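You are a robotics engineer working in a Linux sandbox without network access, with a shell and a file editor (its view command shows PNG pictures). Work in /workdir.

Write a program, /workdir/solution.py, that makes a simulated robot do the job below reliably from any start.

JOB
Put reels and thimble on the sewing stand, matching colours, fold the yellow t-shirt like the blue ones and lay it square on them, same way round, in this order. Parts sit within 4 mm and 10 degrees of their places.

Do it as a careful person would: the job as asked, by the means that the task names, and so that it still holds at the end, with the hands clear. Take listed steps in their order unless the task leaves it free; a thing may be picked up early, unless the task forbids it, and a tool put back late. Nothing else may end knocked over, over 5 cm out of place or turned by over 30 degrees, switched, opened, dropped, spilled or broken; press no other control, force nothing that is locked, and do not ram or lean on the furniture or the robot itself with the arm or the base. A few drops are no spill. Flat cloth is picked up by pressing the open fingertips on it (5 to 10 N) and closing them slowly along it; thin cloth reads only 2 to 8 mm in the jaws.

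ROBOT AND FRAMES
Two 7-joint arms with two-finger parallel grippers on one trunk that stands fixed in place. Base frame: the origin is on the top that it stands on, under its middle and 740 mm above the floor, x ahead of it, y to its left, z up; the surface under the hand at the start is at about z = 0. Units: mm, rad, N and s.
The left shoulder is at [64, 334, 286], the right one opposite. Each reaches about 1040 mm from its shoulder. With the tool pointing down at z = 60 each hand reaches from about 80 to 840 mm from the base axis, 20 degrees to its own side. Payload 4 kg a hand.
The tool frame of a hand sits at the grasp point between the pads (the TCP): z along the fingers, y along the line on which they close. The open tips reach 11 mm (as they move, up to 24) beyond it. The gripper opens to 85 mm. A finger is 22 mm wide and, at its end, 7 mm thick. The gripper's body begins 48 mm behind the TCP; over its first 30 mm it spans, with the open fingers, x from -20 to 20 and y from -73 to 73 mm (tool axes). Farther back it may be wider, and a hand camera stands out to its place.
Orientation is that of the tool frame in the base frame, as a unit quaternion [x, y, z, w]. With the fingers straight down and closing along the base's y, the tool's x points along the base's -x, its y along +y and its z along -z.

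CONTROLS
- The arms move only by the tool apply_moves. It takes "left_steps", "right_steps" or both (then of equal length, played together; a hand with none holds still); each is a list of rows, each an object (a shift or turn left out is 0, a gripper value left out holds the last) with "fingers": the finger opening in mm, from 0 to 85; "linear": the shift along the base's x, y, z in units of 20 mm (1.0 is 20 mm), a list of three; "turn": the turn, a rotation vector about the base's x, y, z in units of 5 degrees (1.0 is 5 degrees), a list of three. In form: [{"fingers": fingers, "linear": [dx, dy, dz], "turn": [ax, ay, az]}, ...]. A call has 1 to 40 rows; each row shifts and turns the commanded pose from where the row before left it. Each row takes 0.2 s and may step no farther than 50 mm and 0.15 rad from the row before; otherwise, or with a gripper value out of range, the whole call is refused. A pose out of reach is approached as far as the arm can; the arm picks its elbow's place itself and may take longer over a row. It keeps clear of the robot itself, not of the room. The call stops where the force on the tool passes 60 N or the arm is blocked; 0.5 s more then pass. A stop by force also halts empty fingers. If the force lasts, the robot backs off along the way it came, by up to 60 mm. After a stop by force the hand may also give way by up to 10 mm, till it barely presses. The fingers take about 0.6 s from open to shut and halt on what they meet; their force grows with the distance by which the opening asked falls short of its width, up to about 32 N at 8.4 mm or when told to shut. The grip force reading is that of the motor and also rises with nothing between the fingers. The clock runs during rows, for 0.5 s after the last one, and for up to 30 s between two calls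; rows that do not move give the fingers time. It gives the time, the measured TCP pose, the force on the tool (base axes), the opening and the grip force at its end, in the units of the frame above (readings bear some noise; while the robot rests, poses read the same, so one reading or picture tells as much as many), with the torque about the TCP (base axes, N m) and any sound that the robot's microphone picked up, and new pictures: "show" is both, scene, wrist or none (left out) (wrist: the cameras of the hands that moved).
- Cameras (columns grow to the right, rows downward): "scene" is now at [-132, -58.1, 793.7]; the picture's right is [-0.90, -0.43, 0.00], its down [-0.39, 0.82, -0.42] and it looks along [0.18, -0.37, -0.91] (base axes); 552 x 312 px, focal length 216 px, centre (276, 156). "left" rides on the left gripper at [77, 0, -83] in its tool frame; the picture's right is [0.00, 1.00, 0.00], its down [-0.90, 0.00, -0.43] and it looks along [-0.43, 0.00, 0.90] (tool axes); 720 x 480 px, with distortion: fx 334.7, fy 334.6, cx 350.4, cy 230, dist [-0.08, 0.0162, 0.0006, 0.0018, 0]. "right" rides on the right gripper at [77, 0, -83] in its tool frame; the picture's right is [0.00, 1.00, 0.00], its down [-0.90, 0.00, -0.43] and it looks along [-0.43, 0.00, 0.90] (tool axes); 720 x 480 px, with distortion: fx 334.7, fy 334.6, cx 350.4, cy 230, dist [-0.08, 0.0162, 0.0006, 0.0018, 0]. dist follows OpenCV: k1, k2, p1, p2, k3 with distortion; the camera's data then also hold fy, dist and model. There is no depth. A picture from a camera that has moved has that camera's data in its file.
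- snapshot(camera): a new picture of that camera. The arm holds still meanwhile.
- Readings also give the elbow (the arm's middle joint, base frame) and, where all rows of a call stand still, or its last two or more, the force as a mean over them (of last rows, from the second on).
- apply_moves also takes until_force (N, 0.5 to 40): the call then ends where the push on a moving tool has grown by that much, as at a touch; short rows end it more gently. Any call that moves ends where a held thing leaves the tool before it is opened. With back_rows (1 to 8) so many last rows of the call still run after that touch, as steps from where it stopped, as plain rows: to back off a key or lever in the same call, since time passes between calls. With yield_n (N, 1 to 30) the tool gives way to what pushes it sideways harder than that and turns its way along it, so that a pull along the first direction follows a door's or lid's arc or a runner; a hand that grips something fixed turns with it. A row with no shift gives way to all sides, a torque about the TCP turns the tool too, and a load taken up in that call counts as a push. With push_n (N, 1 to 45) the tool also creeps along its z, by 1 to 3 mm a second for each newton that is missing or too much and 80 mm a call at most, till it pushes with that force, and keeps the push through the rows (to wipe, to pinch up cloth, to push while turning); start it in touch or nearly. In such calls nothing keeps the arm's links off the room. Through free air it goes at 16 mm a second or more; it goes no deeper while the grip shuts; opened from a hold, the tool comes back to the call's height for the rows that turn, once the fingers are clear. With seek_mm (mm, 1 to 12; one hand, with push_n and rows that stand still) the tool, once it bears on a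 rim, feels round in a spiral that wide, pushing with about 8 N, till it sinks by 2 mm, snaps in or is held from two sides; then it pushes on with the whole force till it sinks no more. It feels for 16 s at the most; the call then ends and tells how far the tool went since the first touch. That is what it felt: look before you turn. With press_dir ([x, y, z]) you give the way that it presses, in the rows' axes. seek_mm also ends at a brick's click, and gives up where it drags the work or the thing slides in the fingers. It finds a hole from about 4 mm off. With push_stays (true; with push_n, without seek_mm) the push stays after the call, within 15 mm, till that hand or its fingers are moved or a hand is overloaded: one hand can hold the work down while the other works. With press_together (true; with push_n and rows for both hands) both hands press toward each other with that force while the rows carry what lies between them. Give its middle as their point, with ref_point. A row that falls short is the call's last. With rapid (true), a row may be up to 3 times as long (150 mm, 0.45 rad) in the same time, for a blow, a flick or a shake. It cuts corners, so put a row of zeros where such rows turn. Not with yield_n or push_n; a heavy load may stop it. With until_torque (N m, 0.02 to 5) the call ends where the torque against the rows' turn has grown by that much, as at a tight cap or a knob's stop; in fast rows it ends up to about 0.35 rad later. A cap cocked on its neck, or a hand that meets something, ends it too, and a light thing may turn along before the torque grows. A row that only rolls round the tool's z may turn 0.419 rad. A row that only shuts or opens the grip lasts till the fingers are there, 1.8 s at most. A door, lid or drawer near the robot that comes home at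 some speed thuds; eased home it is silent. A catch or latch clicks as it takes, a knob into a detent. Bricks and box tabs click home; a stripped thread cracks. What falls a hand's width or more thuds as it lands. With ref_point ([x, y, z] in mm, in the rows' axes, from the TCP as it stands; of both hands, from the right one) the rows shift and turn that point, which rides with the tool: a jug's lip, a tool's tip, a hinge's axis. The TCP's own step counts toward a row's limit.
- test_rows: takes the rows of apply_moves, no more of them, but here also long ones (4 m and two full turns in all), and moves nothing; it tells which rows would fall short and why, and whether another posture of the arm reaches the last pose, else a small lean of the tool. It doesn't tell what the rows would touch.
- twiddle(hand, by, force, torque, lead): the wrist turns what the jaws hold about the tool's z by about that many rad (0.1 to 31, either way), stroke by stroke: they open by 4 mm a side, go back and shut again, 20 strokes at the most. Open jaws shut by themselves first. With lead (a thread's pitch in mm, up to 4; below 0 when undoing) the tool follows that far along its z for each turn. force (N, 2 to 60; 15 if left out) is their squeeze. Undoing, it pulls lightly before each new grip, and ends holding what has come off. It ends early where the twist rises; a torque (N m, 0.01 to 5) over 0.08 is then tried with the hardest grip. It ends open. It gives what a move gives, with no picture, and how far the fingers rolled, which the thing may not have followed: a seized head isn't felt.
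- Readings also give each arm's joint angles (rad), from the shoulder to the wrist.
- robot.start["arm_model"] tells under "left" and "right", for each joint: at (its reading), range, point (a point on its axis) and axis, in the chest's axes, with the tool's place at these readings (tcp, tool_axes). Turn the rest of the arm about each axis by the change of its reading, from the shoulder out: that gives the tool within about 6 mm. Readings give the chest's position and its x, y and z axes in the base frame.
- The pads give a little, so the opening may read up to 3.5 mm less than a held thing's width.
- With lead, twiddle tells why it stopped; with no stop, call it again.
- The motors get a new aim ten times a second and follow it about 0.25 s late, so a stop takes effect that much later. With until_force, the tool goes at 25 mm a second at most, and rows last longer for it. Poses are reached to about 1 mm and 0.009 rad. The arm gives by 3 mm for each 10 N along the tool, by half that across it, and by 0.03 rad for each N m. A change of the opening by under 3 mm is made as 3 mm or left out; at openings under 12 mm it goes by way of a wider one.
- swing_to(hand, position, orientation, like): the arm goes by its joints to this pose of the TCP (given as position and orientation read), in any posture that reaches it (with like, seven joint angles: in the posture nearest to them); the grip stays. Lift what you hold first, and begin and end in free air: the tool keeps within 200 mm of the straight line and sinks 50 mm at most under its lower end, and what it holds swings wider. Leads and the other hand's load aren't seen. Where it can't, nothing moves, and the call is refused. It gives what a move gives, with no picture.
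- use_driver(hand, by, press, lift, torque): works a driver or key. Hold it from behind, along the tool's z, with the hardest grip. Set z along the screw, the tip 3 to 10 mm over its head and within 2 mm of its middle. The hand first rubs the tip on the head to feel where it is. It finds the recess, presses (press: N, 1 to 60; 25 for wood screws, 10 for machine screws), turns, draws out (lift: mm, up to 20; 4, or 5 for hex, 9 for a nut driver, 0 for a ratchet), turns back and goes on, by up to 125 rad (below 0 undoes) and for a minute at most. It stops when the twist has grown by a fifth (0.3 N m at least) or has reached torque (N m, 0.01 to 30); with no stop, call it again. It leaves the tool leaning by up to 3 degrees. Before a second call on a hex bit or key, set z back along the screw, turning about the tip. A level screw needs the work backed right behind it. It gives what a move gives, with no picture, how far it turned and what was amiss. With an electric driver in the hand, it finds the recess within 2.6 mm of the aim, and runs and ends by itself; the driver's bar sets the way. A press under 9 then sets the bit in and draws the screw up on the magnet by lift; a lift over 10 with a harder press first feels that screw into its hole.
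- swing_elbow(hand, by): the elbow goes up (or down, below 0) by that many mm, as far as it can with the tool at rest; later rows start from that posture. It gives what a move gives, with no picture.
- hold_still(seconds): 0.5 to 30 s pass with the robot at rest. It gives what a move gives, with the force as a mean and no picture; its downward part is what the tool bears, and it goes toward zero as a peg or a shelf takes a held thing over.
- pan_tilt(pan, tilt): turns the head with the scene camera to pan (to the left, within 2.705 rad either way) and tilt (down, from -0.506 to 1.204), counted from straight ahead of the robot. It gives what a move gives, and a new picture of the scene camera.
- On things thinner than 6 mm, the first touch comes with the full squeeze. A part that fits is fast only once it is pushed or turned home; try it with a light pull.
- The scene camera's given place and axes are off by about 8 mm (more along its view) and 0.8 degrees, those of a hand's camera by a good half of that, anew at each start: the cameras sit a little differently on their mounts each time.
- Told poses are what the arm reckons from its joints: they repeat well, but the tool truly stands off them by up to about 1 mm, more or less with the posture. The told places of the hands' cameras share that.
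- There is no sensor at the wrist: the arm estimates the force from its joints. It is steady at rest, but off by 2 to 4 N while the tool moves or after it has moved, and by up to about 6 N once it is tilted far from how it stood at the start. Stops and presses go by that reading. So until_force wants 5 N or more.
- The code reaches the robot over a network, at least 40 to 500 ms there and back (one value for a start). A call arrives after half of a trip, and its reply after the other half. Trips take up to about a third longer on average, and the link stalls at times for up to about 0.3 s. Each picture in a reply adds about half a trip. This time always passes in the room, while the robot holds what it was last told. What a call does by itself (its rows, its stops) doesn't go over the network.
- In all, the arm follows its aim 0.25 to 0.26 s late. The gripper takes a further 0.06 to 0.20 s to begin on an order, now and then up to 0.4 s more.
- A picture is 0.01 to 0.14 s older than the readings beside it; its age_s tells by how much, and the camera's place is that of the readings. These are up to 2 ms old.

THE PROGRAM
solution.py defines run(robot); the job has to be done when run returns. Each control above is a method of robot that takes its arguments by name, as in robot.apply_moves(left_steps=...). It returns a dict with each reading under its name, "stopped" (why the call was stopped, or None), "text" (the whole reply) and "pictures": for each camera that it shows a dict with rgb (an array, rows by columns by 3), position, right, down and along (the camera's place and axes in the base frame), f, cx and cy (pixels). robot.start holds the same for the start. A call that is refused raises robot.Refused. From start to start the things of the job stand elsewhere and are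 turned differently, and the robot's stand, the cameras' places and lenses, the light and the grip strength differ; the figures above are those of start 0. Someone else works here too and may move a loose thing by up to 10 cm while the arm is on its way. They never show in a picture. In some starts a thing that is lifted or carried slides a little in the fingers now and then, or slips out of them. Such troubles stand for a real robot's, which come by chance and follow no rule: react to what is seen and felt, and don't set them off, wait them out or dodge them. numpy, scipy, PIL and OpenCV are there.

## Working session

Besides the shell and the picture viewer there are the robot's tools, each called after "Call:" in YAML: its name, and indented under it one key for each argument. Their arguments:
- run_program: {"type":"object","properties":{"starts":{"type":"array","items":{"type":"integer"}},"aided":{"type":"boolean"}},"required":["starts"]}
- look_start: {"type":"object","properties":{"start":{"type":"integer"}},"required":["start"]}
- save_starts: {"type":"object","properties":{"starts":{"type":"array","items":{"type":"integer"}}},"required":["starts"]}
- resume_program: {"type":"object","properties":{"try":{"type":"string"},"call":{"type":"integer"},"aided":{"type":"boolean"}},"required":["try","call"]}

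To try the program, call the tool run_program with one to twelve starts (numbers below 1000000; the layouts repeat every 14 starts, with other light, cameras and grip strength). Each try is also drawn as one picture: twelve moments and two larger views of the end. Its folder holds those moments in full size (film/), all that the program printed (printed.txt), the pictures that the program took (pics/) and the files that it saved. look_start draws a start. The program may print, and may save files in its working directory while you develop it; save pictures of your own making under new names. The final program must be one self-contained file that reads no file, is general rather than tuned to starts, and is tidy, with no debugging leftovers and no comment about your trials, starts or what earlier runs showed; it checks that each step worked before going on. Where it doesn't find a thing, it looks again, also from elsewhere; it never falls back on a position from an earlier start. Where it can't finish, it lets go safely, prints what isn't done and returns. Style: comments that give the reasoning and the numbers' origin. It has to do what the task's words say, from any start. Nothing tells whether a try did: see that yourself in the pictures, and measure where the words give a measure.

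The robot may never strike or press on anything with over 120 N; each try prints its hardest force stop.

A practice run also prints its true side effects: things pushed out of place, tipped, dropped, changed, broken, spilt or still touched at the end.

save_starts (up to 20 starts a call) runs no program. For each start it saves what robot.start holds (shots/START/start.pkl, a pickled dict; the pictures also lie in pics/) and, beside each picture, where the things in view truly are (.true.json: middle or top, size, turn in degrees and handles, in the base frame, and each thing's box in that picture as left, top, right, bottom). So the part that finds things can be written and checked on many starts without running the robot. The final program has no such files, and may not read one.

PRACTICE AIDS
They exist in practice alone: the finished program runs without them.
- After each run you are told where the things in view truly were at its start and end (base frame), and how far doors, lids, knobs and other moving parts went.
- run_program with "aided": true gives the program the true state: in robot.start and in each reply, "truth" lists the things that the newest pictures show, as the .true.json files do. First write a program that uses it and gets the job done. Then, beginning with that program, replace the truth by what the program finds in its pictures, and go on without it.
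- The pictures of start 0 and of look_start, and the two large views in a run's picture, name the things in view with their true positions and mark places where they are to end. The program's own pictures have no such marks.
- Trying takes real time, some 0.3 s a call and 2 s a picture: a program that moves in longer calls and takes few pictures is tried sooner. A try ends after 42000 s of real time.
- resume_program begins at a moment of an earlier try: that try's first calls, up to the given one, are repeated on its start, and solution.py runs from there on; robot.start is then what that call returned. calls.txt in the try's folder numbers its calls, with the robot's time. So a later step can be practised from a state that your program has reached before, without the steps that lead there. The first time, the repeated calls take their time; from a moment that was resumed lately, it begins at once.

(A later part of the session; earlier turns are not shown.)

```bash
cd /workdir && wc -l src/*.py exp/c2.py tools/*.py && cat src/a_base.py src/b_motion.py
```

```text
    99 src/a_base.py
   358 src/b_motion.py
   220 src/c_camera.py
   288 src/d_find.py
   111 src/e_scene.py
   271 src/f_parts.py
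    76 src/g_outline.py
   145 src/h_pair.py
   157 src/i_shirt.py
    53 src/z_dev.py
    50 exp/c2.py
     4 tools/dry.py
    49 tools/dryc.py
    13 tools/ends.py
    64 tools/fake.py
    14 tools/lib.py
    23 tools/mont.py
    54 tools/ortho.py
    13 tools/peek.py
    12 tools/wdraw.py
  2074 total
from collections import namedtuple
from contextlib import suppress
from copy import copy

import cv2
import numpy as np
from scipy import ndimage
from scipy.optimize import least_squares, linear_sum_assignment
from scipy.spatial import cKDTree
from scipy.spatial.transform import Rotation as Rot

HANDS = ("left", "right")
OTHER = {"left": "right", "right": "left"}
SIDE = {"left": 1, "right": -1}
X, Y, UP = np.eye(3)


class Trouble(Exception):
    """A step did not work out; the caller looks again and starts it anew."""


# ---------------------------------------------------------------- geometry

def vec(*values):
    return np.array(values, float)


def norm(v):
    return np.linalg.norm(v, axis=-1)


def unit(v):
    v = np.asarray(v, float)
    return v / (norm(v)[..., None] + 1e-12)


def at(p, z=0.0):
    """The point over or under p at height z."""
    return vec(p[0], p[1], z)


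def wrap(angle):
    return (angle + np.pi) % (2 * np.pi) - np.pi


def bearing(v):
    return np.arctan2(v[1], v[0])


def toward(angle):
    return vec(np.cos(angle), np.sin(angle), 0)


def pointing(yaw, pitch):
    return np.stack([np.cos(yaw) * np.cos(pitch), np.sin(yaw) * np.cos(pitch), np.sin(pitch)], -1)


def turn(axis, angle):
    return Rot.from_rotvec(unit(axis) * angle).as_matrix()


def turn_between(first, second):
    """Rotation vector, in base axes, that takes one orientation to another."""
    return Rot.from_matrix(second @ first.T).as_rotvec()


def tool_axes(fingers, camera):
    """Orientation with the fingers along one direction and the camera to the side of another."""
    z = unit(fingers)
    x = unit(camera - z * (z @ camera))
    return np.stack([x, np.cross(z, x), z], 1)


def ring(radius, z=0.0, count=12):
    angles = np.arange(count) * 2 * np.pi / count
    return np.stack([radius * np.cos(angles), radius * np.sin(angles), np.full(count, z, float)], 1)


def combinations(*ranges):
    """One row for each way to take a value from every range."""
    return np.stack(np.meshgrid(*ranges, indexing="ij"), -1).reshape(-1, len(ranges)).astype(float)


def placed(points, poses):
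    """The points of a thing that stands at (x, y, yaw); for many poses, one set for each."""
    points, poses = np.asarray(points, float), np.asarray(poses, float)
    x, y, yaw = (poses[..., k].reshape(poses.shape[:-1] + (1,) * (points.ndim - 1)) for k in range(3))
    u, v, w = np.moveaxis(points, -1, 0)
    return np.stack([x + u * np.cos(yaw) - v * np.sin(yaw), y + u * np.sin(yaw) + v * np.cos(yaw), w + 0 * x], -1)


def climb(score, start, spans, rounds=4):
    """The best of ever finer grids about `start`, and its score."""
    steps = combinations(*[(0, -0.5, 0.5, -1, 1) if span else (0,) for span in spans]) * spans
    for k in range(rounds):
        trials = start + steps * 0.45 ** k
        values = score(trials)
        start = trials[values.argmax()]
    return start, values.max()


# ---------------------------------------------------------------- the arms

TIP = 24.0          # shut fingertips reach this far beyond the TCP (data sheet)
BITE = 17.0         # pinched cloth sits this far beyond the TCP, just inside the tips

# A waypoint: the point `reach` mm along the fingers goes to p.  R is the wished
# orientation; `firm` weighs it about the tool's x, y and z, so that a hand that
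# is far out or close to its own base may lean where the step allows it.
Key = namedtuple("Key", "p R fingers firm reach", defaults=(None, None, (1, 1, 1), 0.0))
EXACT = (40, 40, 40)


def finger_reach(opening):
    """How far the tips stand beyond the TCP: they swing on an arc, from 24 mm shut to 11 mm open."""
    return TIP - 13.0 * (opening / 85.0) ** 2.5


class Arm:
    """Kinematics from robot.start["arm_model"], with balls for the arm's bulk."""

    # (link, height in the upright arm above the shoulder, radius), sized from pictures of the arm
    LINK_BALLS = ((1, 105, 50), (1, 210, 48), (2, 315, 48), (2, 421, 58),
                  (3, 525, 46), (3, 630, 42), (4, 735, 48), (5, 810, 42))
    # (x, y, z in the tool frame, radius): flange, its sensor head, gripper body,
    # knuckles, hand camera and, last, the fingers
    TOOL_BALLS = ((0, 0, -165, 44), (55, 25, -165, 24), (55, -25, -165, 24), (-35, 0, -125, 30),
                  (0, 0, -100, 42), (0, 42, -62, 24), (0, -42, -62, 24), (82, 0, -93, 28),
                  (0, 0, -25, 24), (0, 0, 8, 15))

    def __init__(self, hand, model, chest):
        self.side = SIDE[hand]
        self.limits = np.array(model["range"], float)
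        self.rest = np.array(model["at"], float)
        self.points = np.array(model["point"]) + chest
        self.cross = np.array([np.cross(np.eye(3), a) for a in unit(model["axis"])])
        self.tcp = np.array(model["tcp"]) + chest
        self.axes = Rot.from_matrix(np.array(model["tool_axes"]).T).as_matrix()
        self.shoulder = at(self.points[0], self.points[1, 2])
        R, t = (a[0] for a in self._links(np.zeros((1, 7))))
        self.link = np.array([b[0] for b in self.LINK_BALLS] + [6] * len(self.TOOL_BALLS))
        self.radius = np.array([b[-1] for b in self.LINK_BALLS + self.TOOL_BALLS], float)
        self.centres = np.array([R[k].T @ (self.shoulder + h * UP - t[k]) for k, h, _ in self.LINK_BALLS]
                                + [self.tcp + self.axes @ b[:3] for b in self.TOOL_BALLS])

    def _links(self, Q):
        angle = (Q - self.rest)[:, :, None, None]
        R = np.eye(3) + np.sin(angle) * self.cross + (1 - np.cos(angle)) * (self.cross @ self.cross)
        t = self.points[..., None] - R @ self.points[..., None]
        for k in range(1, 7):
            t[:, k] = R[:, k - 1] @ t[:, k] + t[:, k - 1]
            R[:, k] = R[:, k - 1] @ R[:, k]
        return R, t[..., 0]

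    def poses(self, Q):
        """TCP, tool axes and ball centres for each row of joint angles."""
        R, t = self._links(Q)
        balls = (R[:, self.link] @ self.centres[..., None])[..., 0] + t[:, self.link]
        return R[:, 6] @ self.tcp + t[:, 6], R[:, 6] @ self.axes, balls

    def pose(self, q):
        return tuple(a[0] for a in self.poses(q[None]))

    def elbow_up(self, tcp, R):
        """Closed-form posture with the elbow on top; it ignores the links' 12 mm offsets."""
        upper, fore, hand = (norm(a - b) for a, b in ((self.points[3], self.points[1]),
                                                      (self.points[5], self.points[3]),
                                                      (self.tcp, self.points[5])))
        wrist = tcp - hand * R[:, 2] - self.shoulder
        bend = np.arccos(np.clip((wrist @ wrist - upper ** 2 - fore ** 2) / (2 * upper * fore), -0.8, 0.9))
        lift = (np.arctan2(norm(wrist[:2]), wrist[2])
                - np.arctan2(fore * np.sin(bend), upper + fore * np.cos(bend)))
        W = turn(Y, -lift - bend) @ turn(UP, -bearing(wrist)) @ R * (-1, -1, 1)
        q = vec(-self.side * bearing(wrist), lift, 0, bend, self.side * np.arctan2(W[1, 2], W[0, 2]),
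                np.arccos(np.clip(W[2, 2], -1, 1)), self.side * np.arctan2(W[2, 1], -W[2, 0]))
        return np.clip(q, *self.limits.T)


class Room:
    """What the arms keep off: the top, upright cylinders on it, and walls."""

    def __init__(self, arms):
        # x, y, radius, height: the head's mast with its bracket, and the arms' feet
        self.fixed = [(0, 0, 35, 900), (35, 0, 45, 120)] + [(*a.shoulder[:2], 55, 340) for a in arms]
        self.things = {}
        self.low, self.high = vec(-2000, -2000), vec(2000, 2000)

    def gap(self, points):
        posts = np.array(self.fixed + [c for group in self.things.values() for c in group], float)
        out = norm(points[..., None, :2] - posts[:, :2]) - posts[:, 2]
        over = points[..., None, 2] - posts[:, 3]
        gap = np.hypot(np.maximum(out, 0), np.maximum(over, 0)) + np.minimum(np.maximum(out, over), 0)
        walls = np.minimum(points[..., :2] - self.low, self.high - points[..., :2])
        return np.minimum(gap.min(-1), walls.min(-1))


class Body:
    """The robot's newest readings, and moves through waypoints for one hand or both."""

    CLEARANCE = 14.0
    # Kept from each joint's ends, because the robot places the elbow a little
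    # differently from this model.  The upper arm stays off the vertical, the
    # elbow off the stretched arm, and the wrist bends one way only.
    SPARE = np.array([(0.3, 0.3), (2.42, 0.3), (0.5, 0.5), (0.35, 0.1), (0.3, 0.3), (2.4, 0.1), (0.2, 0.2)])

    def __init__(self, robot):
        self.robot = robot
        self.state = dict(robot.start)
        chest = vec(*self.state["chest position"])
        self.arm = {h: Arm(h, self.state["arm_model"][h], chest) for h in HANDS}
        self.room = Room(self.arm.values())
        self.jammed = set()

    def call(self, control, **arguments):
        reply = getattr(self.robot, control)(**arguments)
        self.state.update(reply)
        return reply

    def position(self, hand, reach=0.0):
        return vec(*self.state[hand + "_position"]) + reach * self.axes(hand)[:, 2]

    def axes(self, hand):
        return Rot.from_quat(self.state[hand + "_orientation"]).as_matrix()

    def joints(self, hand):
        return vec(*self.state[hand + "_joint angles"])

    def opening(self, hand):
        return self.state[hand + "_grip_width"]

    def force(self, hand):
        return vec(*self.state[hand + "_ft_force"])

    def _strain(self, hand, Q, key, other):
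        """Weighted misfits of the postures Q for a waypoint; `other` holds the other arm's balls."""
        arm = self.arm[hand]
        tcp, R, balls = arm.poses(Q)
        twist = Rot.from_matrix(key.R.T @ R).as_rotvec()
        low, high = arm.limits[:, 0] + self.SPARE[:, 0], arm.limits[:, 1] - self.SPARE[:, 1]
        gap = self.room.gap(balls)
        gap[:, :-2] = np.minimum(gap[:, :-2], balls[:, :-2, 2] + 6)
        gap[:, [0, -2, -1]] = np.inf  # the arm is joined to its foot, and the fingers are meant to touch
        tool = slice(len(arm.LINK_BALLS), None)
        own = norm(balls[:, tool, None] - balls[:, None, :3]) - arm.radius[:3]
        gap[:, tool] = np.minimum(gap[:, tool], own.min(-1))
        crowding = [np.maximum(self.CLEARANCE + arm.radius - gap, 0)]
        if other is not None:
            apart = (norm(balls[:, :, None] - other) - arm.radius).min(-1)
            crowding.append(np.maximum(self.CLEARANCE + 10 + arm.radius - apart, 0))
        return np.hstack([0.5 * (tcp + key.reach * R[:, :, 2] - key.p), twist * key.firm,
                          30 * (np.maximum(Q - high, 0) + np.minimum(Q - low, 0)),
                          1.5 * Q[:, 2:3] * (0.25 + np.abs(np.sin(Q[:, 1:2]))), 0.12 * np.hstack(crowding)])

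    def _settle(self, hand, q, key, other, rounds):
        """Damped Gauss-Newton steps on the strain; gives the posture and its cost."""
        probe = np.vstack([np.zeros(7), 1e-4 * np.eye(7)])
        shares = vec(0, 0.1, 0.3, 0.6, 1)[:, None]
        for _ in range(rounds):
            strain = self._strain(hand, q + probe, key, other)
            slope = (strain[1:] - strain[0]) / 1e-4
            step = -np.linalg.solve(slope @ slope.T + 0.02 * np.eye(7), slope @ strain[0])
            trials = q + shares * step * min(1, 0.4 / (np.abs(step).max() + 1e-9))
            # The position weighs so much that each trial is first pulled back onto it.
            tcp, R, _ = self.arm[hand].poses(trials)
            aim = strain[0, :3] + (trials - q) @ slope[:, :3]
            trials += (aim - 0.5 * (tcp + key.reach * R[:, :, 2] - key.p)) @ np.linalg.pinv(slope[:, :3], 0.02)
            costs = (self._strain(hand, trials, key, other) ** 2).sum(1)
            q, cost = trials[costs.argmin()], costs.min()
            if costs[0] - cost < 1e-4:
                break
        return q, cost

    def posture(self, hand, key, near=None, other=None, rounds=20):
        """The best posture for a waypoint and its cost: about the square of the lean it needs, in rad."""
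        seeds = [self.arm[hand].elbow_up(key.p - key.reach * key.R[:, 2], key.R)]
        if near is not None and np.abs(near - seeds[0]).max() > 0.7:
            seeds.append(near)
        found = [self._settle(hand, q, key, other, rounds) for q in seeds]
        travel = [0 if near is None else 0.01 * norm(q - near) ** 2 for q, _ in found]
        return found[np.argmin([cost + way for (_, cost), way in zip(found, travel)])]

    def balls(self, hand, q=None):
        return self.arm[hand].pose(self.joints(hand) if q is None else q)[2]

    def _postures(self, starts, keys):
        """Postures of both arms at a waypoint for each hand that moves, and what they cost."""
        ends, costs = dict(starts), {}
        for h in keys:
            ends[h] = self.posture(h, keys[h], starts[h])[0]
        for h in list(keys) * len(keys):
            ends[h], costs[h] = self._settle(h, ends[h], keys[h], self.balls(OTHER[h], ends[OTHER[h]]), 6)
        return ends, sum(costs.values())

    def effort(self, ways, bound=np.inf):
        """How awkward a plan is, up to a bound.  Beyond its first waypoint the wrist must not have to unwind."""
        postures, total = {h: self.joints(h) for h in HANDS}, 0.0
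        for index, keys in enumerate(zip(*ways.values())):
            if total > bound:
                break
            ends, cost = self._postures(postures, dict(zip(ways, keys)))
            travel = max(np.abs(ends[h] - postures[h]).max() for h in ways)
            total += cost + 0.01 * travel ** 2 + 50 * (index > 0 and travel > np.pi)
            total += 0.003 * sum(ends[h][6] ** 2 for h in ways)
            postures = ends
        return total

    def _leg(self, starts, keys, step):
        """Postures, row by row, on the straight way from the postures `starts` to a waypoint for each hand."""
        ends = self._postures(starts, keys)[0]
        ways, count = {}, 1
        for h, key in keys.items():
            tcp, R, _ = self.arm[h].pose(starts[h])
            p, spin = tcp + key.reach * R[:, 2], turn_between(R, self.arm[h].pose(ends[h])[1])
            # The shortest turn may run the wrist into its stop; then the joints show the way.
            halfway = self.arm[h].pose((starts[h] + ends[h]) / 2)[1]
            by_joints = norm(turn_between(turn(spin, norm(spin) / 2) @ R, halfway)) > 0.5
            ways[h] = p, R, spin, by_joints
            angle = np.abs(ends[h] - starts[h]).max() if by_joints else norm(spin)
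            count = int(max(count, np.ceil(norm(key.p - p) / step), np.ceil(angle / 0.13)))
        now, track = dict(starts), []
        for share in np.arange(1, count + 1) / count:
            for h, (p, R, spin, by_joints) in ways.items():
                wish = (self.arm[h].pose(starts[h] + share * (ends[h] - starts[h]))[1] if by_joints
                        else turn(spin, share * norm(spin)) @ R)
                key = keys[h]._replace(p=p + share * (keys[h].p - p), R=wish, firm=np.maximum(keys[h].firm, 3))
                now[h] = self._settle(h, now[h] + (ends[h] - starts[h]) / count, key,
                                      self.balls(OTHER[h], now[OTHER[h]]), 3)[0]
            track.append(dict(now))
        return track

    def rows(self, ways, step=45.0):
        """Rows for apply_moves that take each hand through its list of waypoints."""
        postures = {h: self.joints(h) for h in HANDS}
        last = {h: (self.position(h), self.axes(h)) for h in ways}
        rows = {h: [] for h in ways}
        for keys in zip(*ways.values()):
            keys = {h: k if k.R is not None else k._replace(R=last[h][1]) for h, k in zip(ways, keys)}
            origin = {h: last[h][0] + k.reach * last[h][1][:, 2] for h, k in keys.items()}
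            track = self._leg(postures, keys, step)
            for index, postures in enumerate(track):
                steps = {}
                for h, key in keys.items():
                    R = self.arm[h].pose(postures[h])[1]
                    if index == len(track) - 1 and norm(turn_between(R, key.R)) < 0.01:
                        R = key.R
                    tcp = origin[h] + (index + 1) / len(track) * (key.p - origin[h]) - key.reach * R[:, 2]
                    steps[h] = tcp - last[h][0], turn_between(last[h][1], R)
                    last[h] = tcp, R
                # A row may step 50 mm and 0.15 rad, in units of 20 mm and 5 degrees.
                parts = int(max(max(norm(s) / 49.5, norm(w) / 0.149) for s, w in steps.values())) + 1
                for h, (shift, spin) in steps.items():
                    row = {"linear": (shift / parts / 20).tolist(), "turn": (np.degrees(spin) / parts / 5).tolist()}
                    if keys[h].fingers is not None:
                        row["fingers"] = float(keys[h].fingers)
                    rows[h] += [row] * parts
        return rows

    def play(self, rows, show="none", **options):
        """Runs rows, at most 40 or about 70 degrees of turning to a call; a stop not asked for is a trouble."""
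        count = len(next(iter(rows.values())))
        turning = max(sum(norm(row.get("turn", [0])) for row in r) for r in rows.values())
        for some in np.array_split(np.arange(count), max(-(-count // 40), round(turning / 14))):
            for hand in rows if turning > 1 else ():
                self.raise_elbow(hand)
            reply = self.call("apply_moves", **{h + "_steps": [r[k] for k in some] for h, r in rows.items()},
                              show=show if some[-1] == count - 1 else "none", **options)
            if reply["stopped"]:
                self.jammed.update(h for h in rows if "blocked" in reply["stopped"])
                if "until_force" not in options and "push_n" not in options:
                    raise Trouble(reply["stopped"])
                break
        return reply

    def raise_elbow(self, hand):
        """Turns of the tool swing the elbow sideways, while the plans count on it being within 10 cm of the top."""
        q = self.joints(hand)
        if abs(q[2]) * (0.25 + abs(np.sin(q[1]))) > 0.42:
            self.call("swing_elbow", hand=hand, by=150)

    def move(self, ways, step=45.0, **options):
        ways = {h: [way] if isinstance(way, Key) else way for h, way in ways.items()}
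        reply = self.play(self.rows(ways, step), **options)
        for h, way in ways.items():
            if not reply["stopped"] and norm(self.position(h, way[-1].reach) - way[-1].p) > 25:
                self.jammed.add(h)
                raise Trouble(f"the {h} hand did not get where it should")
        return reply

    def _snags(self, hand, way):
        """How deep the arm would cut into a margin of 6 mm around anything, row by row."""
        arm, postures, depths = self.arm[hand], {h: self.joints(h) for h in HANDS}, []
        other = self.balls(OTHER[hand])
        for key in way:
            for postures in self._leg(postures, {hand: key}, 45.0):
                balls = self.balls(hand, postures[hand])
                gap = np.minimum(self.room.gap(balls), (norm(balls[:, None] - other) - arm.radius).min(1))
                # The robot's own guard stops a hand some 35 mm sooner at the foot of its arm.
                foot = norm(balls[:, :2] - arm.shoulder[:2]) - 90 + np.maximum(balls[:, 2] - 340, 0)
                gap[len(arm.LINK_BALLS):] = np.minimum(gap, foot)[len(arm.LINK_BALLS):]
                depths.append(np.maximum(arm.radius + 6 - gap, 0)[1:].max())
        return depths

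    def travel(self, hand, *keys, **options):
        """A move that goes round whatever stands in the straight way to its first waypoint."""
        here, goal = self.position(hand), keys[0].p
        halfway = self.arm[hand].pose((self.joints(hand) + self.posture(hand, keys[0])[0]) / 2)
        aside, best = unit(np.cross(UP, goal - here)), ([], self._snags(hand, keys[:1]))
        vias = [at(halfway[0], max(here[2], goal[2])), at(halfway[0], 380)]
        for via in vias + [(here + goal) / 2 + d * aside + 40 * UP for d in (110, -110, 240, -240)]:
            if any(best[1]):
                detour = [Key(via, halfway[1], keys[0].fingers)]
                best = min(best, (detour, self._snags(hand, detour + [keys[0]])), key=lambda way: sum(way[1]))
        if max(best[1]) > max(best[1][0], min(best[1][-1], 35), 16):  # the balls are 10 mm bulkier than the arm
            raise Trouble(f"there is no free way for the {hand} hand")
        return self.move({hand: best[0] + list(keys)}, **options)

    def rest(self, hand, outward=0.1, reach=450, height=380):
        way = toward(SIDE[hand] * outward)
        return Key(at(self.arm[hand].shoulder + reach * way, height), tool_axes(-UP, way))

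    def make_way(self, hand, keys):
        """Takes the other arm out of the room that this one needs at these waypoints."""
        other, radius = OTHER[hand], self.arm[hand].radius
        needed = np.array([self.balls(hand, self.posture(hand, key)[0]) for key in keys])

        def gap(q):
            return (norm(needed[:, :, None] - self.balls(other, q)) - radius - radius[:, None]).min()

        if gap(None) < 110:
            rests = [self.rest(other, a, *place) for a in (-0.3, 0.1, 0.5, 0.9) for place in ((300, 450), (450, 380))]
            costs = [cost + max(130 - gap(q), 0) / 100 + 0.01 * norm(q - self.joints(other))
                     for q, cost in (self.posture(other, rest, other=self.balls(hand)) for rest in rests)]
            self.travel(other, rests[np.argmin(costs)])

    def unjam(self):
        """Brings an arm that rows could not move on back to rest by its joints."""
        while self.jammed:
            hand = self.jammed.pop()
            rest = self.rest(hand)
            for _ in range(3):
                away = 25 * unit(at(self.position(hand) - self.arm[hand].shoulder)) + 35 * UP
                self.call("apply_moves", **{hand + "_steps": [{"linear": (away / 20).tolist()}] * 2})
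                with suppress(self.robot.Refused):
                    self.call("swing_to", hand=hand, position=rest.p.tolist(), like=self.posture(hand, rest)[0].tolist(),
                              orientation=Rot.from_matrix(rest.R).as_quat().tolist())
                    break

    def shift(self, shifts, step=45.0, fingers=None, **options):
        """A straight move of each hand by its own vector, without a turn."""
        count = int(max(norm(s) for s in shifts.values()) / step) + 1
        grip = {} if fingers is None else {"fingers": float(fingers)}
        return self.play({h: [{"linear": (s / count / 20).tolist(), **grip}] * count
                          for h, s in shifts.items()}, **options)

    def grip(self, hands, *openings):
        """Takes the fingers through the openings given, a row for each."""
        return self.play({h: [{"fingers": float(w)} for w in openings] for h in hands})
```

```bash
cd /workdir && cat src/c_camera.py src/e_scene.py
```

```text
# ---------------------------------------------------------------- cameras

# What a pixel shows, as bits so that a test can allow several; 0 is a hidden pixel.
GREY, DARK, WOOD, BROWN, RED, GREEN, BLUE, YELLOW = (1 << k for k in range(8))
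ANY = 255


def kinds(colour):
    """Sorts colours by limits that lie midway between those of the things of the job."""
    red, green, light = np.moveaxis(colour, -1, 0)
    woody = (red > 0.09) & (red + green > 0.24)
    yellow = (green - 1.5 * red > 0.24) & (red > -0.05) & (green > 0.3)  # cloth and brass: less red than wood
    return np.uint8(np.select(
        [green < -0.22, red - green > 0.3, yellow, (red < -0.12) & (green > 0.02),
         woody & (light > -0.25), woody, light < -0.6],
        [BLUE, RED, YELLOW, GREEN, WOOD, BROWN, DARK], GREY))


def sample(image, uv):
    """Bilinear samples of a picture at an array of (column, row) pairs."""
    grid = np.float32(uv).reshape(len(uv), -1, 2)
    values = cv2.remap(image, grid, None, cv2.INTER_LINEAR, borderMode=cv2.BORDER_REPLICATE)
    return values.reshape(uv.shape[:-1] + image.shape[2:])


def outline(corners, spacing, closed=True):
    """Evenly spread points along a polygon, and the direction of the edge at each."""
    corners = np.asarray(corners, float)
    points, directions = [], []
    for a, b in zip(corners, np.roll(corners, -1, 0) if closed else corners[1:]):
        count = max(int(round(norm(b - a) / spacing)), 1)
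        points += [a + (b - a) * (k + 0.5) / count for k in range(count)]
        directions += [unit(b - a)] * count
    return np.array(points), np.array(directions)


class View:
    """A picture with its camera's pose and lens."""

    def __init__(self, picture):
        self.rgb = np.float32(picture["rgb"])
        self.eye = vec(*picture["position"])
        self.R = Rot.from_matrix(np.array([picture[k] for k in ("right", "down", "along")]).T).as_matrix()
        self.focal = vec(picture["f"], picture.get("fy", picture["f"]))
        self.centre = vec(picture["cx"], picture["cy"])
        self.dist = vec(*picture.get("dist", [0] * 5))
        # Colours are kept as log(R/G), log(G/B) and log brightness, each taken
        # against the picture's grey parts: that removes colour cast and exposure.
        logs = np.log(cv2.GaussianBlur(self.rgb, (0, 0), 0.8) + 4)
        self.colour = np.dstack([logs[..., 0] - logs[..., 1], logs[..., 1] - logs[..., 2], logs.max(2)])
        some = self.colour[::4, ::4].reshape(-1, 3)
        grey = some[(np.abs(some[:, :2]).max(1) < 0.25) & (some[:, 2] > np.percentile(some[:, 2], 30))]
        self.colour -= np.median(grey, 0) if len(grey) > 200 else np.float32([0, 0, 4.9])
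        self.kinds = np.pad(kinds(self.colour)[3:-3, 3:-3], 3)

    def corrected(self, fix):
        """The same picture from a camera that is shifted by fix[:3] and turned by fix[3:] in its own axes."""
        view = copy(self)
        view.eye = self.eye + self.R @ fix[:3]
        view.R = self.R @ Rot.from_rotvec(fix[3:]).as_matrix()
        return view

    def _bend(self, xy):
        k1, k2, p1, p2, k3 = self.dist
        x, y = xy[..., 0], xy[..., 1]
        r = np.minimum(x * x + y * y, 4)  # the polynomial only holds inside the picture
        radial = r * (k1 + r * (k2 + r * k3))
        return np.stack([x * radial + 2 * p1 * x * y + p2 * (r + 2 * x * x),
                         y * radial + 2 * p2 * x * y + p1 * (r + 2 * y * y)], -1)

    def project(self, points):
        local = (points - self.eye) @ self.R
        xy = np.clip(local[..., :2] / np.maximum(local[..., 2:], 1e-3), -8, 8)
        return (xy + self._bend(xy)) * self.focal + self.centre

    def rays(self, uv):
        xy = bent = (np.asarray(uv, float) - self.centre) / self.focal
        for _ in range(6):
            xy = bent - self._bend(xy)
        return unit(np.concatenate([xy, np.ones_like(xy[..., :1])], -1) @ self.R.T)

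    def ground(self, uv, z=0.0):
        """The points at height z that these pixels show."""
        rays = self.rays(uv)
        return self.eye + rays * (z - self.eye[2]) / np.minimum(rays[..., 2:], -0.05)

    def shows(self, uv):
        """The kind of each pixel."""
        height, width = self.kinds.shape
        return self.kinds[np.clip(np.int32(uv[..., 1] + 0.5), 0, height - 1),
                          np.clip(np.int32(uv[..., 0] + 0.5), 0, width - 1)]

    def cover(self, corners):
        """Hides what lies behind a convex thing."""
        ahead = corners[(corners - self.eye) @ self.R[:, 2] > 5]
        if len(ahead) > 2:
            cv2.fillConvexPoly(self.kinds, cv2.convexHull(np.int32(self.project(ahead))), 0)

    def hide(self, centres, radii):
        """Hides what lies behind a chain of balls."""
        depth = (centres - self.eye) @ self.R[:, 2]
        ring = np.array([toward(a) for a in np.arange(0, 6.2, 0.5)])
        for k in range(len(centres) - 1):
            if depth[k:k + 2].min() > 40:
                rims = [c + r * ring @ tool_axes(c - self.eye, self.R[:, 0]).T
                        for c, r in zip(centres[k:k + 2], radii[k:k + 2])]
                self.cover(np.vstack(rims))


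# A hand camera is off by about 4.5 mm and 0.45 degrees (data sheet).
MOUNT_ERROR = vec(4.5, 4.5, 6, 0.008, 0.008, 0.008)
# Edges of one wide-open finger in the tool frame, each running so that the lighter
# side is on the same hand.  The finger is 22 mm wide and 7 mm thick, stands
# 42.5 mm off the axis and ends 11 mm beyond the TCP.  The first three edges frame
# its light flank beside 2 mm of rubber; the others are the rubber's outline.
PAD_EDGES = (((10.3, 49.8, -0.6), (10.3, 49.8, -24.6)), ((10.3, 49, -25.6), (10.3, 45, -25.6)),
             ((10.3, 44.55, -24.6), (10.3, 44.55, 7.4)),
             ((6.3, 42.5, 10.4), (-6.7, 42.5, 10.4)), ((-11, 42.7, 4.4), (-11, 42.7, -24.6)))


def mount_fix(view, light, tcp, R):
    """How a hand camera truly sits, from where the dark pads are in `light`, its mean log picture."""
    share = np.linspace(0, 1, 10)[:, None]
    edges = np.array([vec(*a) + share * (vec(*b) - a) for a, b in PAD_EDGES])
    pads = [tcp + (edges * (1, side, 1)) @ R.T for side in (1, -1)]
    fix = np.zeros(6)
    for span, step in ((42, 1.0), (4, 0.25), (1.5, 0.125)):
        shifts = np.mgrid[-span:span + step:step, -span:span + step:step].reshape(2, -1).T[:, None]
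        found = []
        for side, pad in zip((1, -1), pads):
            uv = view.corrected(fix).project(pad)
            outward = (side * unit(np.gradient(uv, axis=1))[..., ::-1] * (-1, 1)).reshape(-1, 2)
            spots = uv.reshape(-1, 2) + shifts
            contrast = sample(light, spots + 1.2 * outward) - sample(light, spots - 1.2 * outward)
            best = (contrast / np.sqrt(np.abs(contrast) + 0.05)).sum(1).argmax()
            found.append(spots[best].mean(0))

        def misfit(x):
            shown = [view.corrected(x * MOUNT_ERROR).project(pad).mean((0, 1)) for pad in pads]
            return np.append((np.array(shown) - found) / 0.4, x)

        fix = least_squares(misfit, fix / MOUNT_ERROR).x * MOUNT_ERROR
    return fix


class Eyes:
    """Takes pictures, corrects the hand cameras' poses and masks the robot itself."""

    def __init__(self, body):
        self.body = body
        self.lights = {h: [] for h in HANDS}
        self.fix = {h: np.zeros(6) for h in HANDS}
        self.leaflet = np.zeros((0, 3))
        for hand in HANDS:
            self.view(hand, body.state["pictures"][hand])

    def look(self, camera):
        return self.view(camera, self.body.call("snapshot", camera=camera)["pictures"][camera])

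    def view(self, camera, picture):
        body, view = self.body, View(picture)
        if camera in HANDS:
            tcp, R, half = body.position(camera), body.axes(camera), body.opening(camera) / 2
            if half > 42 and len(self.lights[camera]) < 6:
                # In the mean of several pictures the background blurs and the pads stay sharp.
                self.lights[camera].append(view.colour[..., 2])
                self.fix[camera] = mount_fix(view, np.mean(self.lights[camera], 0), tcp, R)
            view = view.corrected(self.fix[camera])
            for side in (1, -1):
                finger = np.array([(0, half + 4, finger_reach(2 * half) - 6), (0, half + 7, -22),
                                   (0, half + 10, -40), (0, 50, -70), (0, 0, -75)])
                view.hide(tcp + (finger * (1, side, 1)) @ R.T, (13, 15, 20, 30, 36))
            view.kinds[430:] = 0
        for hand, arm in body.arm.items():
            balls = body.balls(hand)
            chain = [0, 3, 6] if hand == camera else [0, 3, 6, 8, 12, 15, 13, 14, 16, 17]
            view.hide(np.vstack([at(arm.shoulder, 30), arm.shoulder, balls[chain]]),
                      np.append((50, 55), arm.radius[chain] + 12))
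        view.hide(np.array([(25, 0, 40), (20, 0, 110), (0, 0, 200), (0, 0, 450), (0, 0, 650)]), (62, 58, 34, 34, 34))
        view.cover(self.leaflet)
        return view


class Plan:
    """A view from straight above, put together from pictures, of what lies at one height."""

    def __init__(self, views, middle, half, cell=2.0, z=4.0):
        self.cell, self.z = cell, z
        self.corner = middle[:2] - half
        counts = np.int_(2 * np.broadcast_to(half, 2) / cell)
        self.points = self.world(np.mgrid[:counts[0], :counts[1]].T)
        self.colour = np.zeros(self.points.shape, np.float32)
        best = np.zeros(self.points.shape[:2])
        for view in views:
            uv = view.project(self.points)
            sharpness = view.focal[0] * (view.eye[2] - z) ** 2 / norm(self.points - view.eye) ** 3
            sharpness *= view.shows(uv) > 0
            self.colour[sharpness > best] = sample(view.colour, uv)[sharpness > best]
            best = np.maximum(best, sharpness)
        self.kinds = kinds(self.colour) * (best > 0)

    def world(self, cells):
        xy = self.corner + self.cell * np.asarray(cells, float)
        return np.concatenate([xy, np.full_like(xy[..., :1], self.z)], -1)

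    def cells(self, points):
        return (points[..., :2] - self.corner) / self.cell

    def patch(self, mask):
        """The largest connected part of a mask, without holes."""
        labels, count = ndimage.label(ndimage.binary_opening(mask))
        if not count:
            return labels > 0
        return ndimage.binary_fill_holes(labels == np.bincount(labels[labels > 0]).argmax())

    def contour(self, mask):
        found = cv2.findContours(np.uint8(mask), cv2.RETR_EXTERNAL, cv2.CHAIN_APPROX_NONE)[0]
        return self.world(max(found, key=len)[:, 0])


# ---------------------------------------------------------------- the survey

YAWS = np.arange(16) * np.pi / 8
DOWN = tool_axes(-UP, X)
CAMERA = vec(77, 0, -83)    # a hand camera's place in its tool frame


def leaning(yaw, lean=0.0):
    """Fingers down with the camera toward `yaw`; a lean swings the fingers to the camera's side and lifts it."""
    return turn(UP, yaw) @ turn(Y, -lean) @ DOWN


def viewpoint(spot, R, angle, distance, fingers=None):
    """The hand's place from which its camera sees a spot this far off the fingers' direction."""
    return Key(spot - R @ (CAMERA + distance * vec(-np.sin(angle), 0, np.cos(angle))), R, fingers)


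def cheapest(options):
    return min(options, key=lambda option: option[0])


def grip_cost(body, hand, key):
    """How awkward a grip is for the arm, and for the open fingers between other things."""
    q, cost = body.posture(hand, key, rounds=6)
    pads = key.p + np.outer((0.5, -0.5), (key.fingers + 8) * key.R[:, 1])
    return cost + 0.01 * q[6] ** 2 + 0.005 * (np.maximum(22 - body.room.gap(pads), 0) ** 2).sum()


class Scene:
    """The robot with what it knows of the top and the larger things on it."""

    def __init__(self, robot):
        self.body = Body(robot)
        self.eyes = Eyes(self.body)
        self.table = None

    def explore(self):
        """Finds the top with the head alone, so that the hands know where they may go to look closer."""
        room = self.body.room
        sweep = [self.eyes.view("scene", self.body.call("pan_tilt", pan=pan, tilt=1.15)["pictures"]["scene"])
                 for pan in (-1.1, 1.1, 0)]
        self.table = Table(sweep)
        room.low, room.high = self.table.walls
        views = self.survey()
        self.table = Table(sweep + views)
        room.low, room.high = self.table.walls
        leaflet = find_leaflet(sweep + views, self.table)
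        if leaflet is not None:
            # Its print shows a stand and reels, so it is masked in every picture.
            self.eyes.leaflet = placed(LEAFLET_BULK, leaflet)
            rows = ((25, 30, 75), (75, 35, 170), (150, 50, 270))  # from the foot: distance, radius, height
            room.things["leaflet"] = [(*placed((along, back, 0), leaflet)[:2], radius, height)
                                      for back, radius, height in rows for along in range(-180, 181, 45)]
            for view in views:
                view.cover(self.eyes.leaflet)
        self.note_cloth(views)
        return views

    def survey(self, variant=0):
        """Pictures of the whole top from four places along it; each variant looks from other sides."""
        (_, right), (front, left) = self.table.edges
        x = np.clip(front - 110, 330, 400) - (0, 50, 50, -60)[variant % 4]
        stations = np.linspace(left - 190, right + 190, 4)
        views = []
        for ys in (stations[1::2], stations[::2]):
            yaw = (0, 1.1, -1.1, 0)[variant % 4]
            lean = 0.45 - np.arctan2(x + CAMERA[0] - self.table.middle[0], 500) if yaw == 0 else 0.15
            reply = self.body.move({h: Key(vec(x, y, 420), leaning(yaw, lean), 85) for h, y in zip(HANDS, ys)},
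                                   show="wrist")
            views += [self.eyes.view(h, reply["pictures"][h]) for h in HANDS]
        return views

    def note_cloth(self, views):
        """Tells the planner where the shirts lie."""
        plan = Plan(views, self.table.middle, np.ptp(self.table.edges, axis=0) / 2, cell=6.0, z=20.0)
        for name, kind, height in (("pile", BLUE, 45), ("shirt", YELLOW, 65)):
            patch = plan.patch(plan.kinds == kind)
            if patch.any():
                rim = plan.contour(patch)[::4]
                self.body.room.things[name] = [(*(p + 12 * unit(rim.mean(0) - p))[:2], 15, height) for p in rim]

    def open_spot(self, hand, near):
        """A place on the bare top, in easy reach of a hand and not far from a point."""
        spots = self.table.spots(20)
        free = np.minimum(self.body.room.gap(spots), self.table.inside(spots) + 30)
        stretch = np.abs(norm(spots - at(self.body.arm[hand].shoulder)) - 420)
        return spots[np.argmin(0.3 * stretch + 0.05 * norm(spots - near) - np.minimum(free, 110))]

    def look_from(self, hand, *keys):
        return self.eyes.view(hand, self.body.travel(hand, *keys, show="wrist")["pictures"][hand])

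    def look_at(self, spot, slant, distance, sides=YAWS, aims=(0.45, 0.15)):
        """A picture of a spot, `slant` rad off the vertical, from as near to one of some sides as an arm can."""
        options = []
        for hand in sorted(HANDS, key=lambda h: norm(self.body.arm[h].shoulder - spot)):
            if not options or cheapest(options)[0] > 0.6:
                for yaw in sides[0] + YAWS[::2]:
                    for R, angle in zip((leaning(yaw, aims[0] - slant), leaning(yaw + np.pi, aims[1] + slant)), aims):
                        key = viewpoint(spot, R, angle, distance, 85)
                        cost = grip_cost(self.body, hand, key) + 0.5 * np.abs(wrap(yaw - vec(*sides))).min() ** 2
                        options.append((cost + 0.02 * norm(turn_between(self.body.axes(hand), R)), hand, key))
        _, hand, key = cheapest(options)
        self.body.make_way(hand, [key])
        return self.look_from(hand, key)

    def overlook(self, spot):
        """A picture from each hand; together they show 36 by 100 cm about a spot, clear of the fingers."""
        reply = self.body.move({h: viewpoint(at(spot) + SIDE[h] * 140 * Y, DOWN, 0.2, 470, 85) for h in HANDS}, show="wrist")
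        return [self.eyes.view(h, reply["pictures"][h]) for h in HANDS]
```

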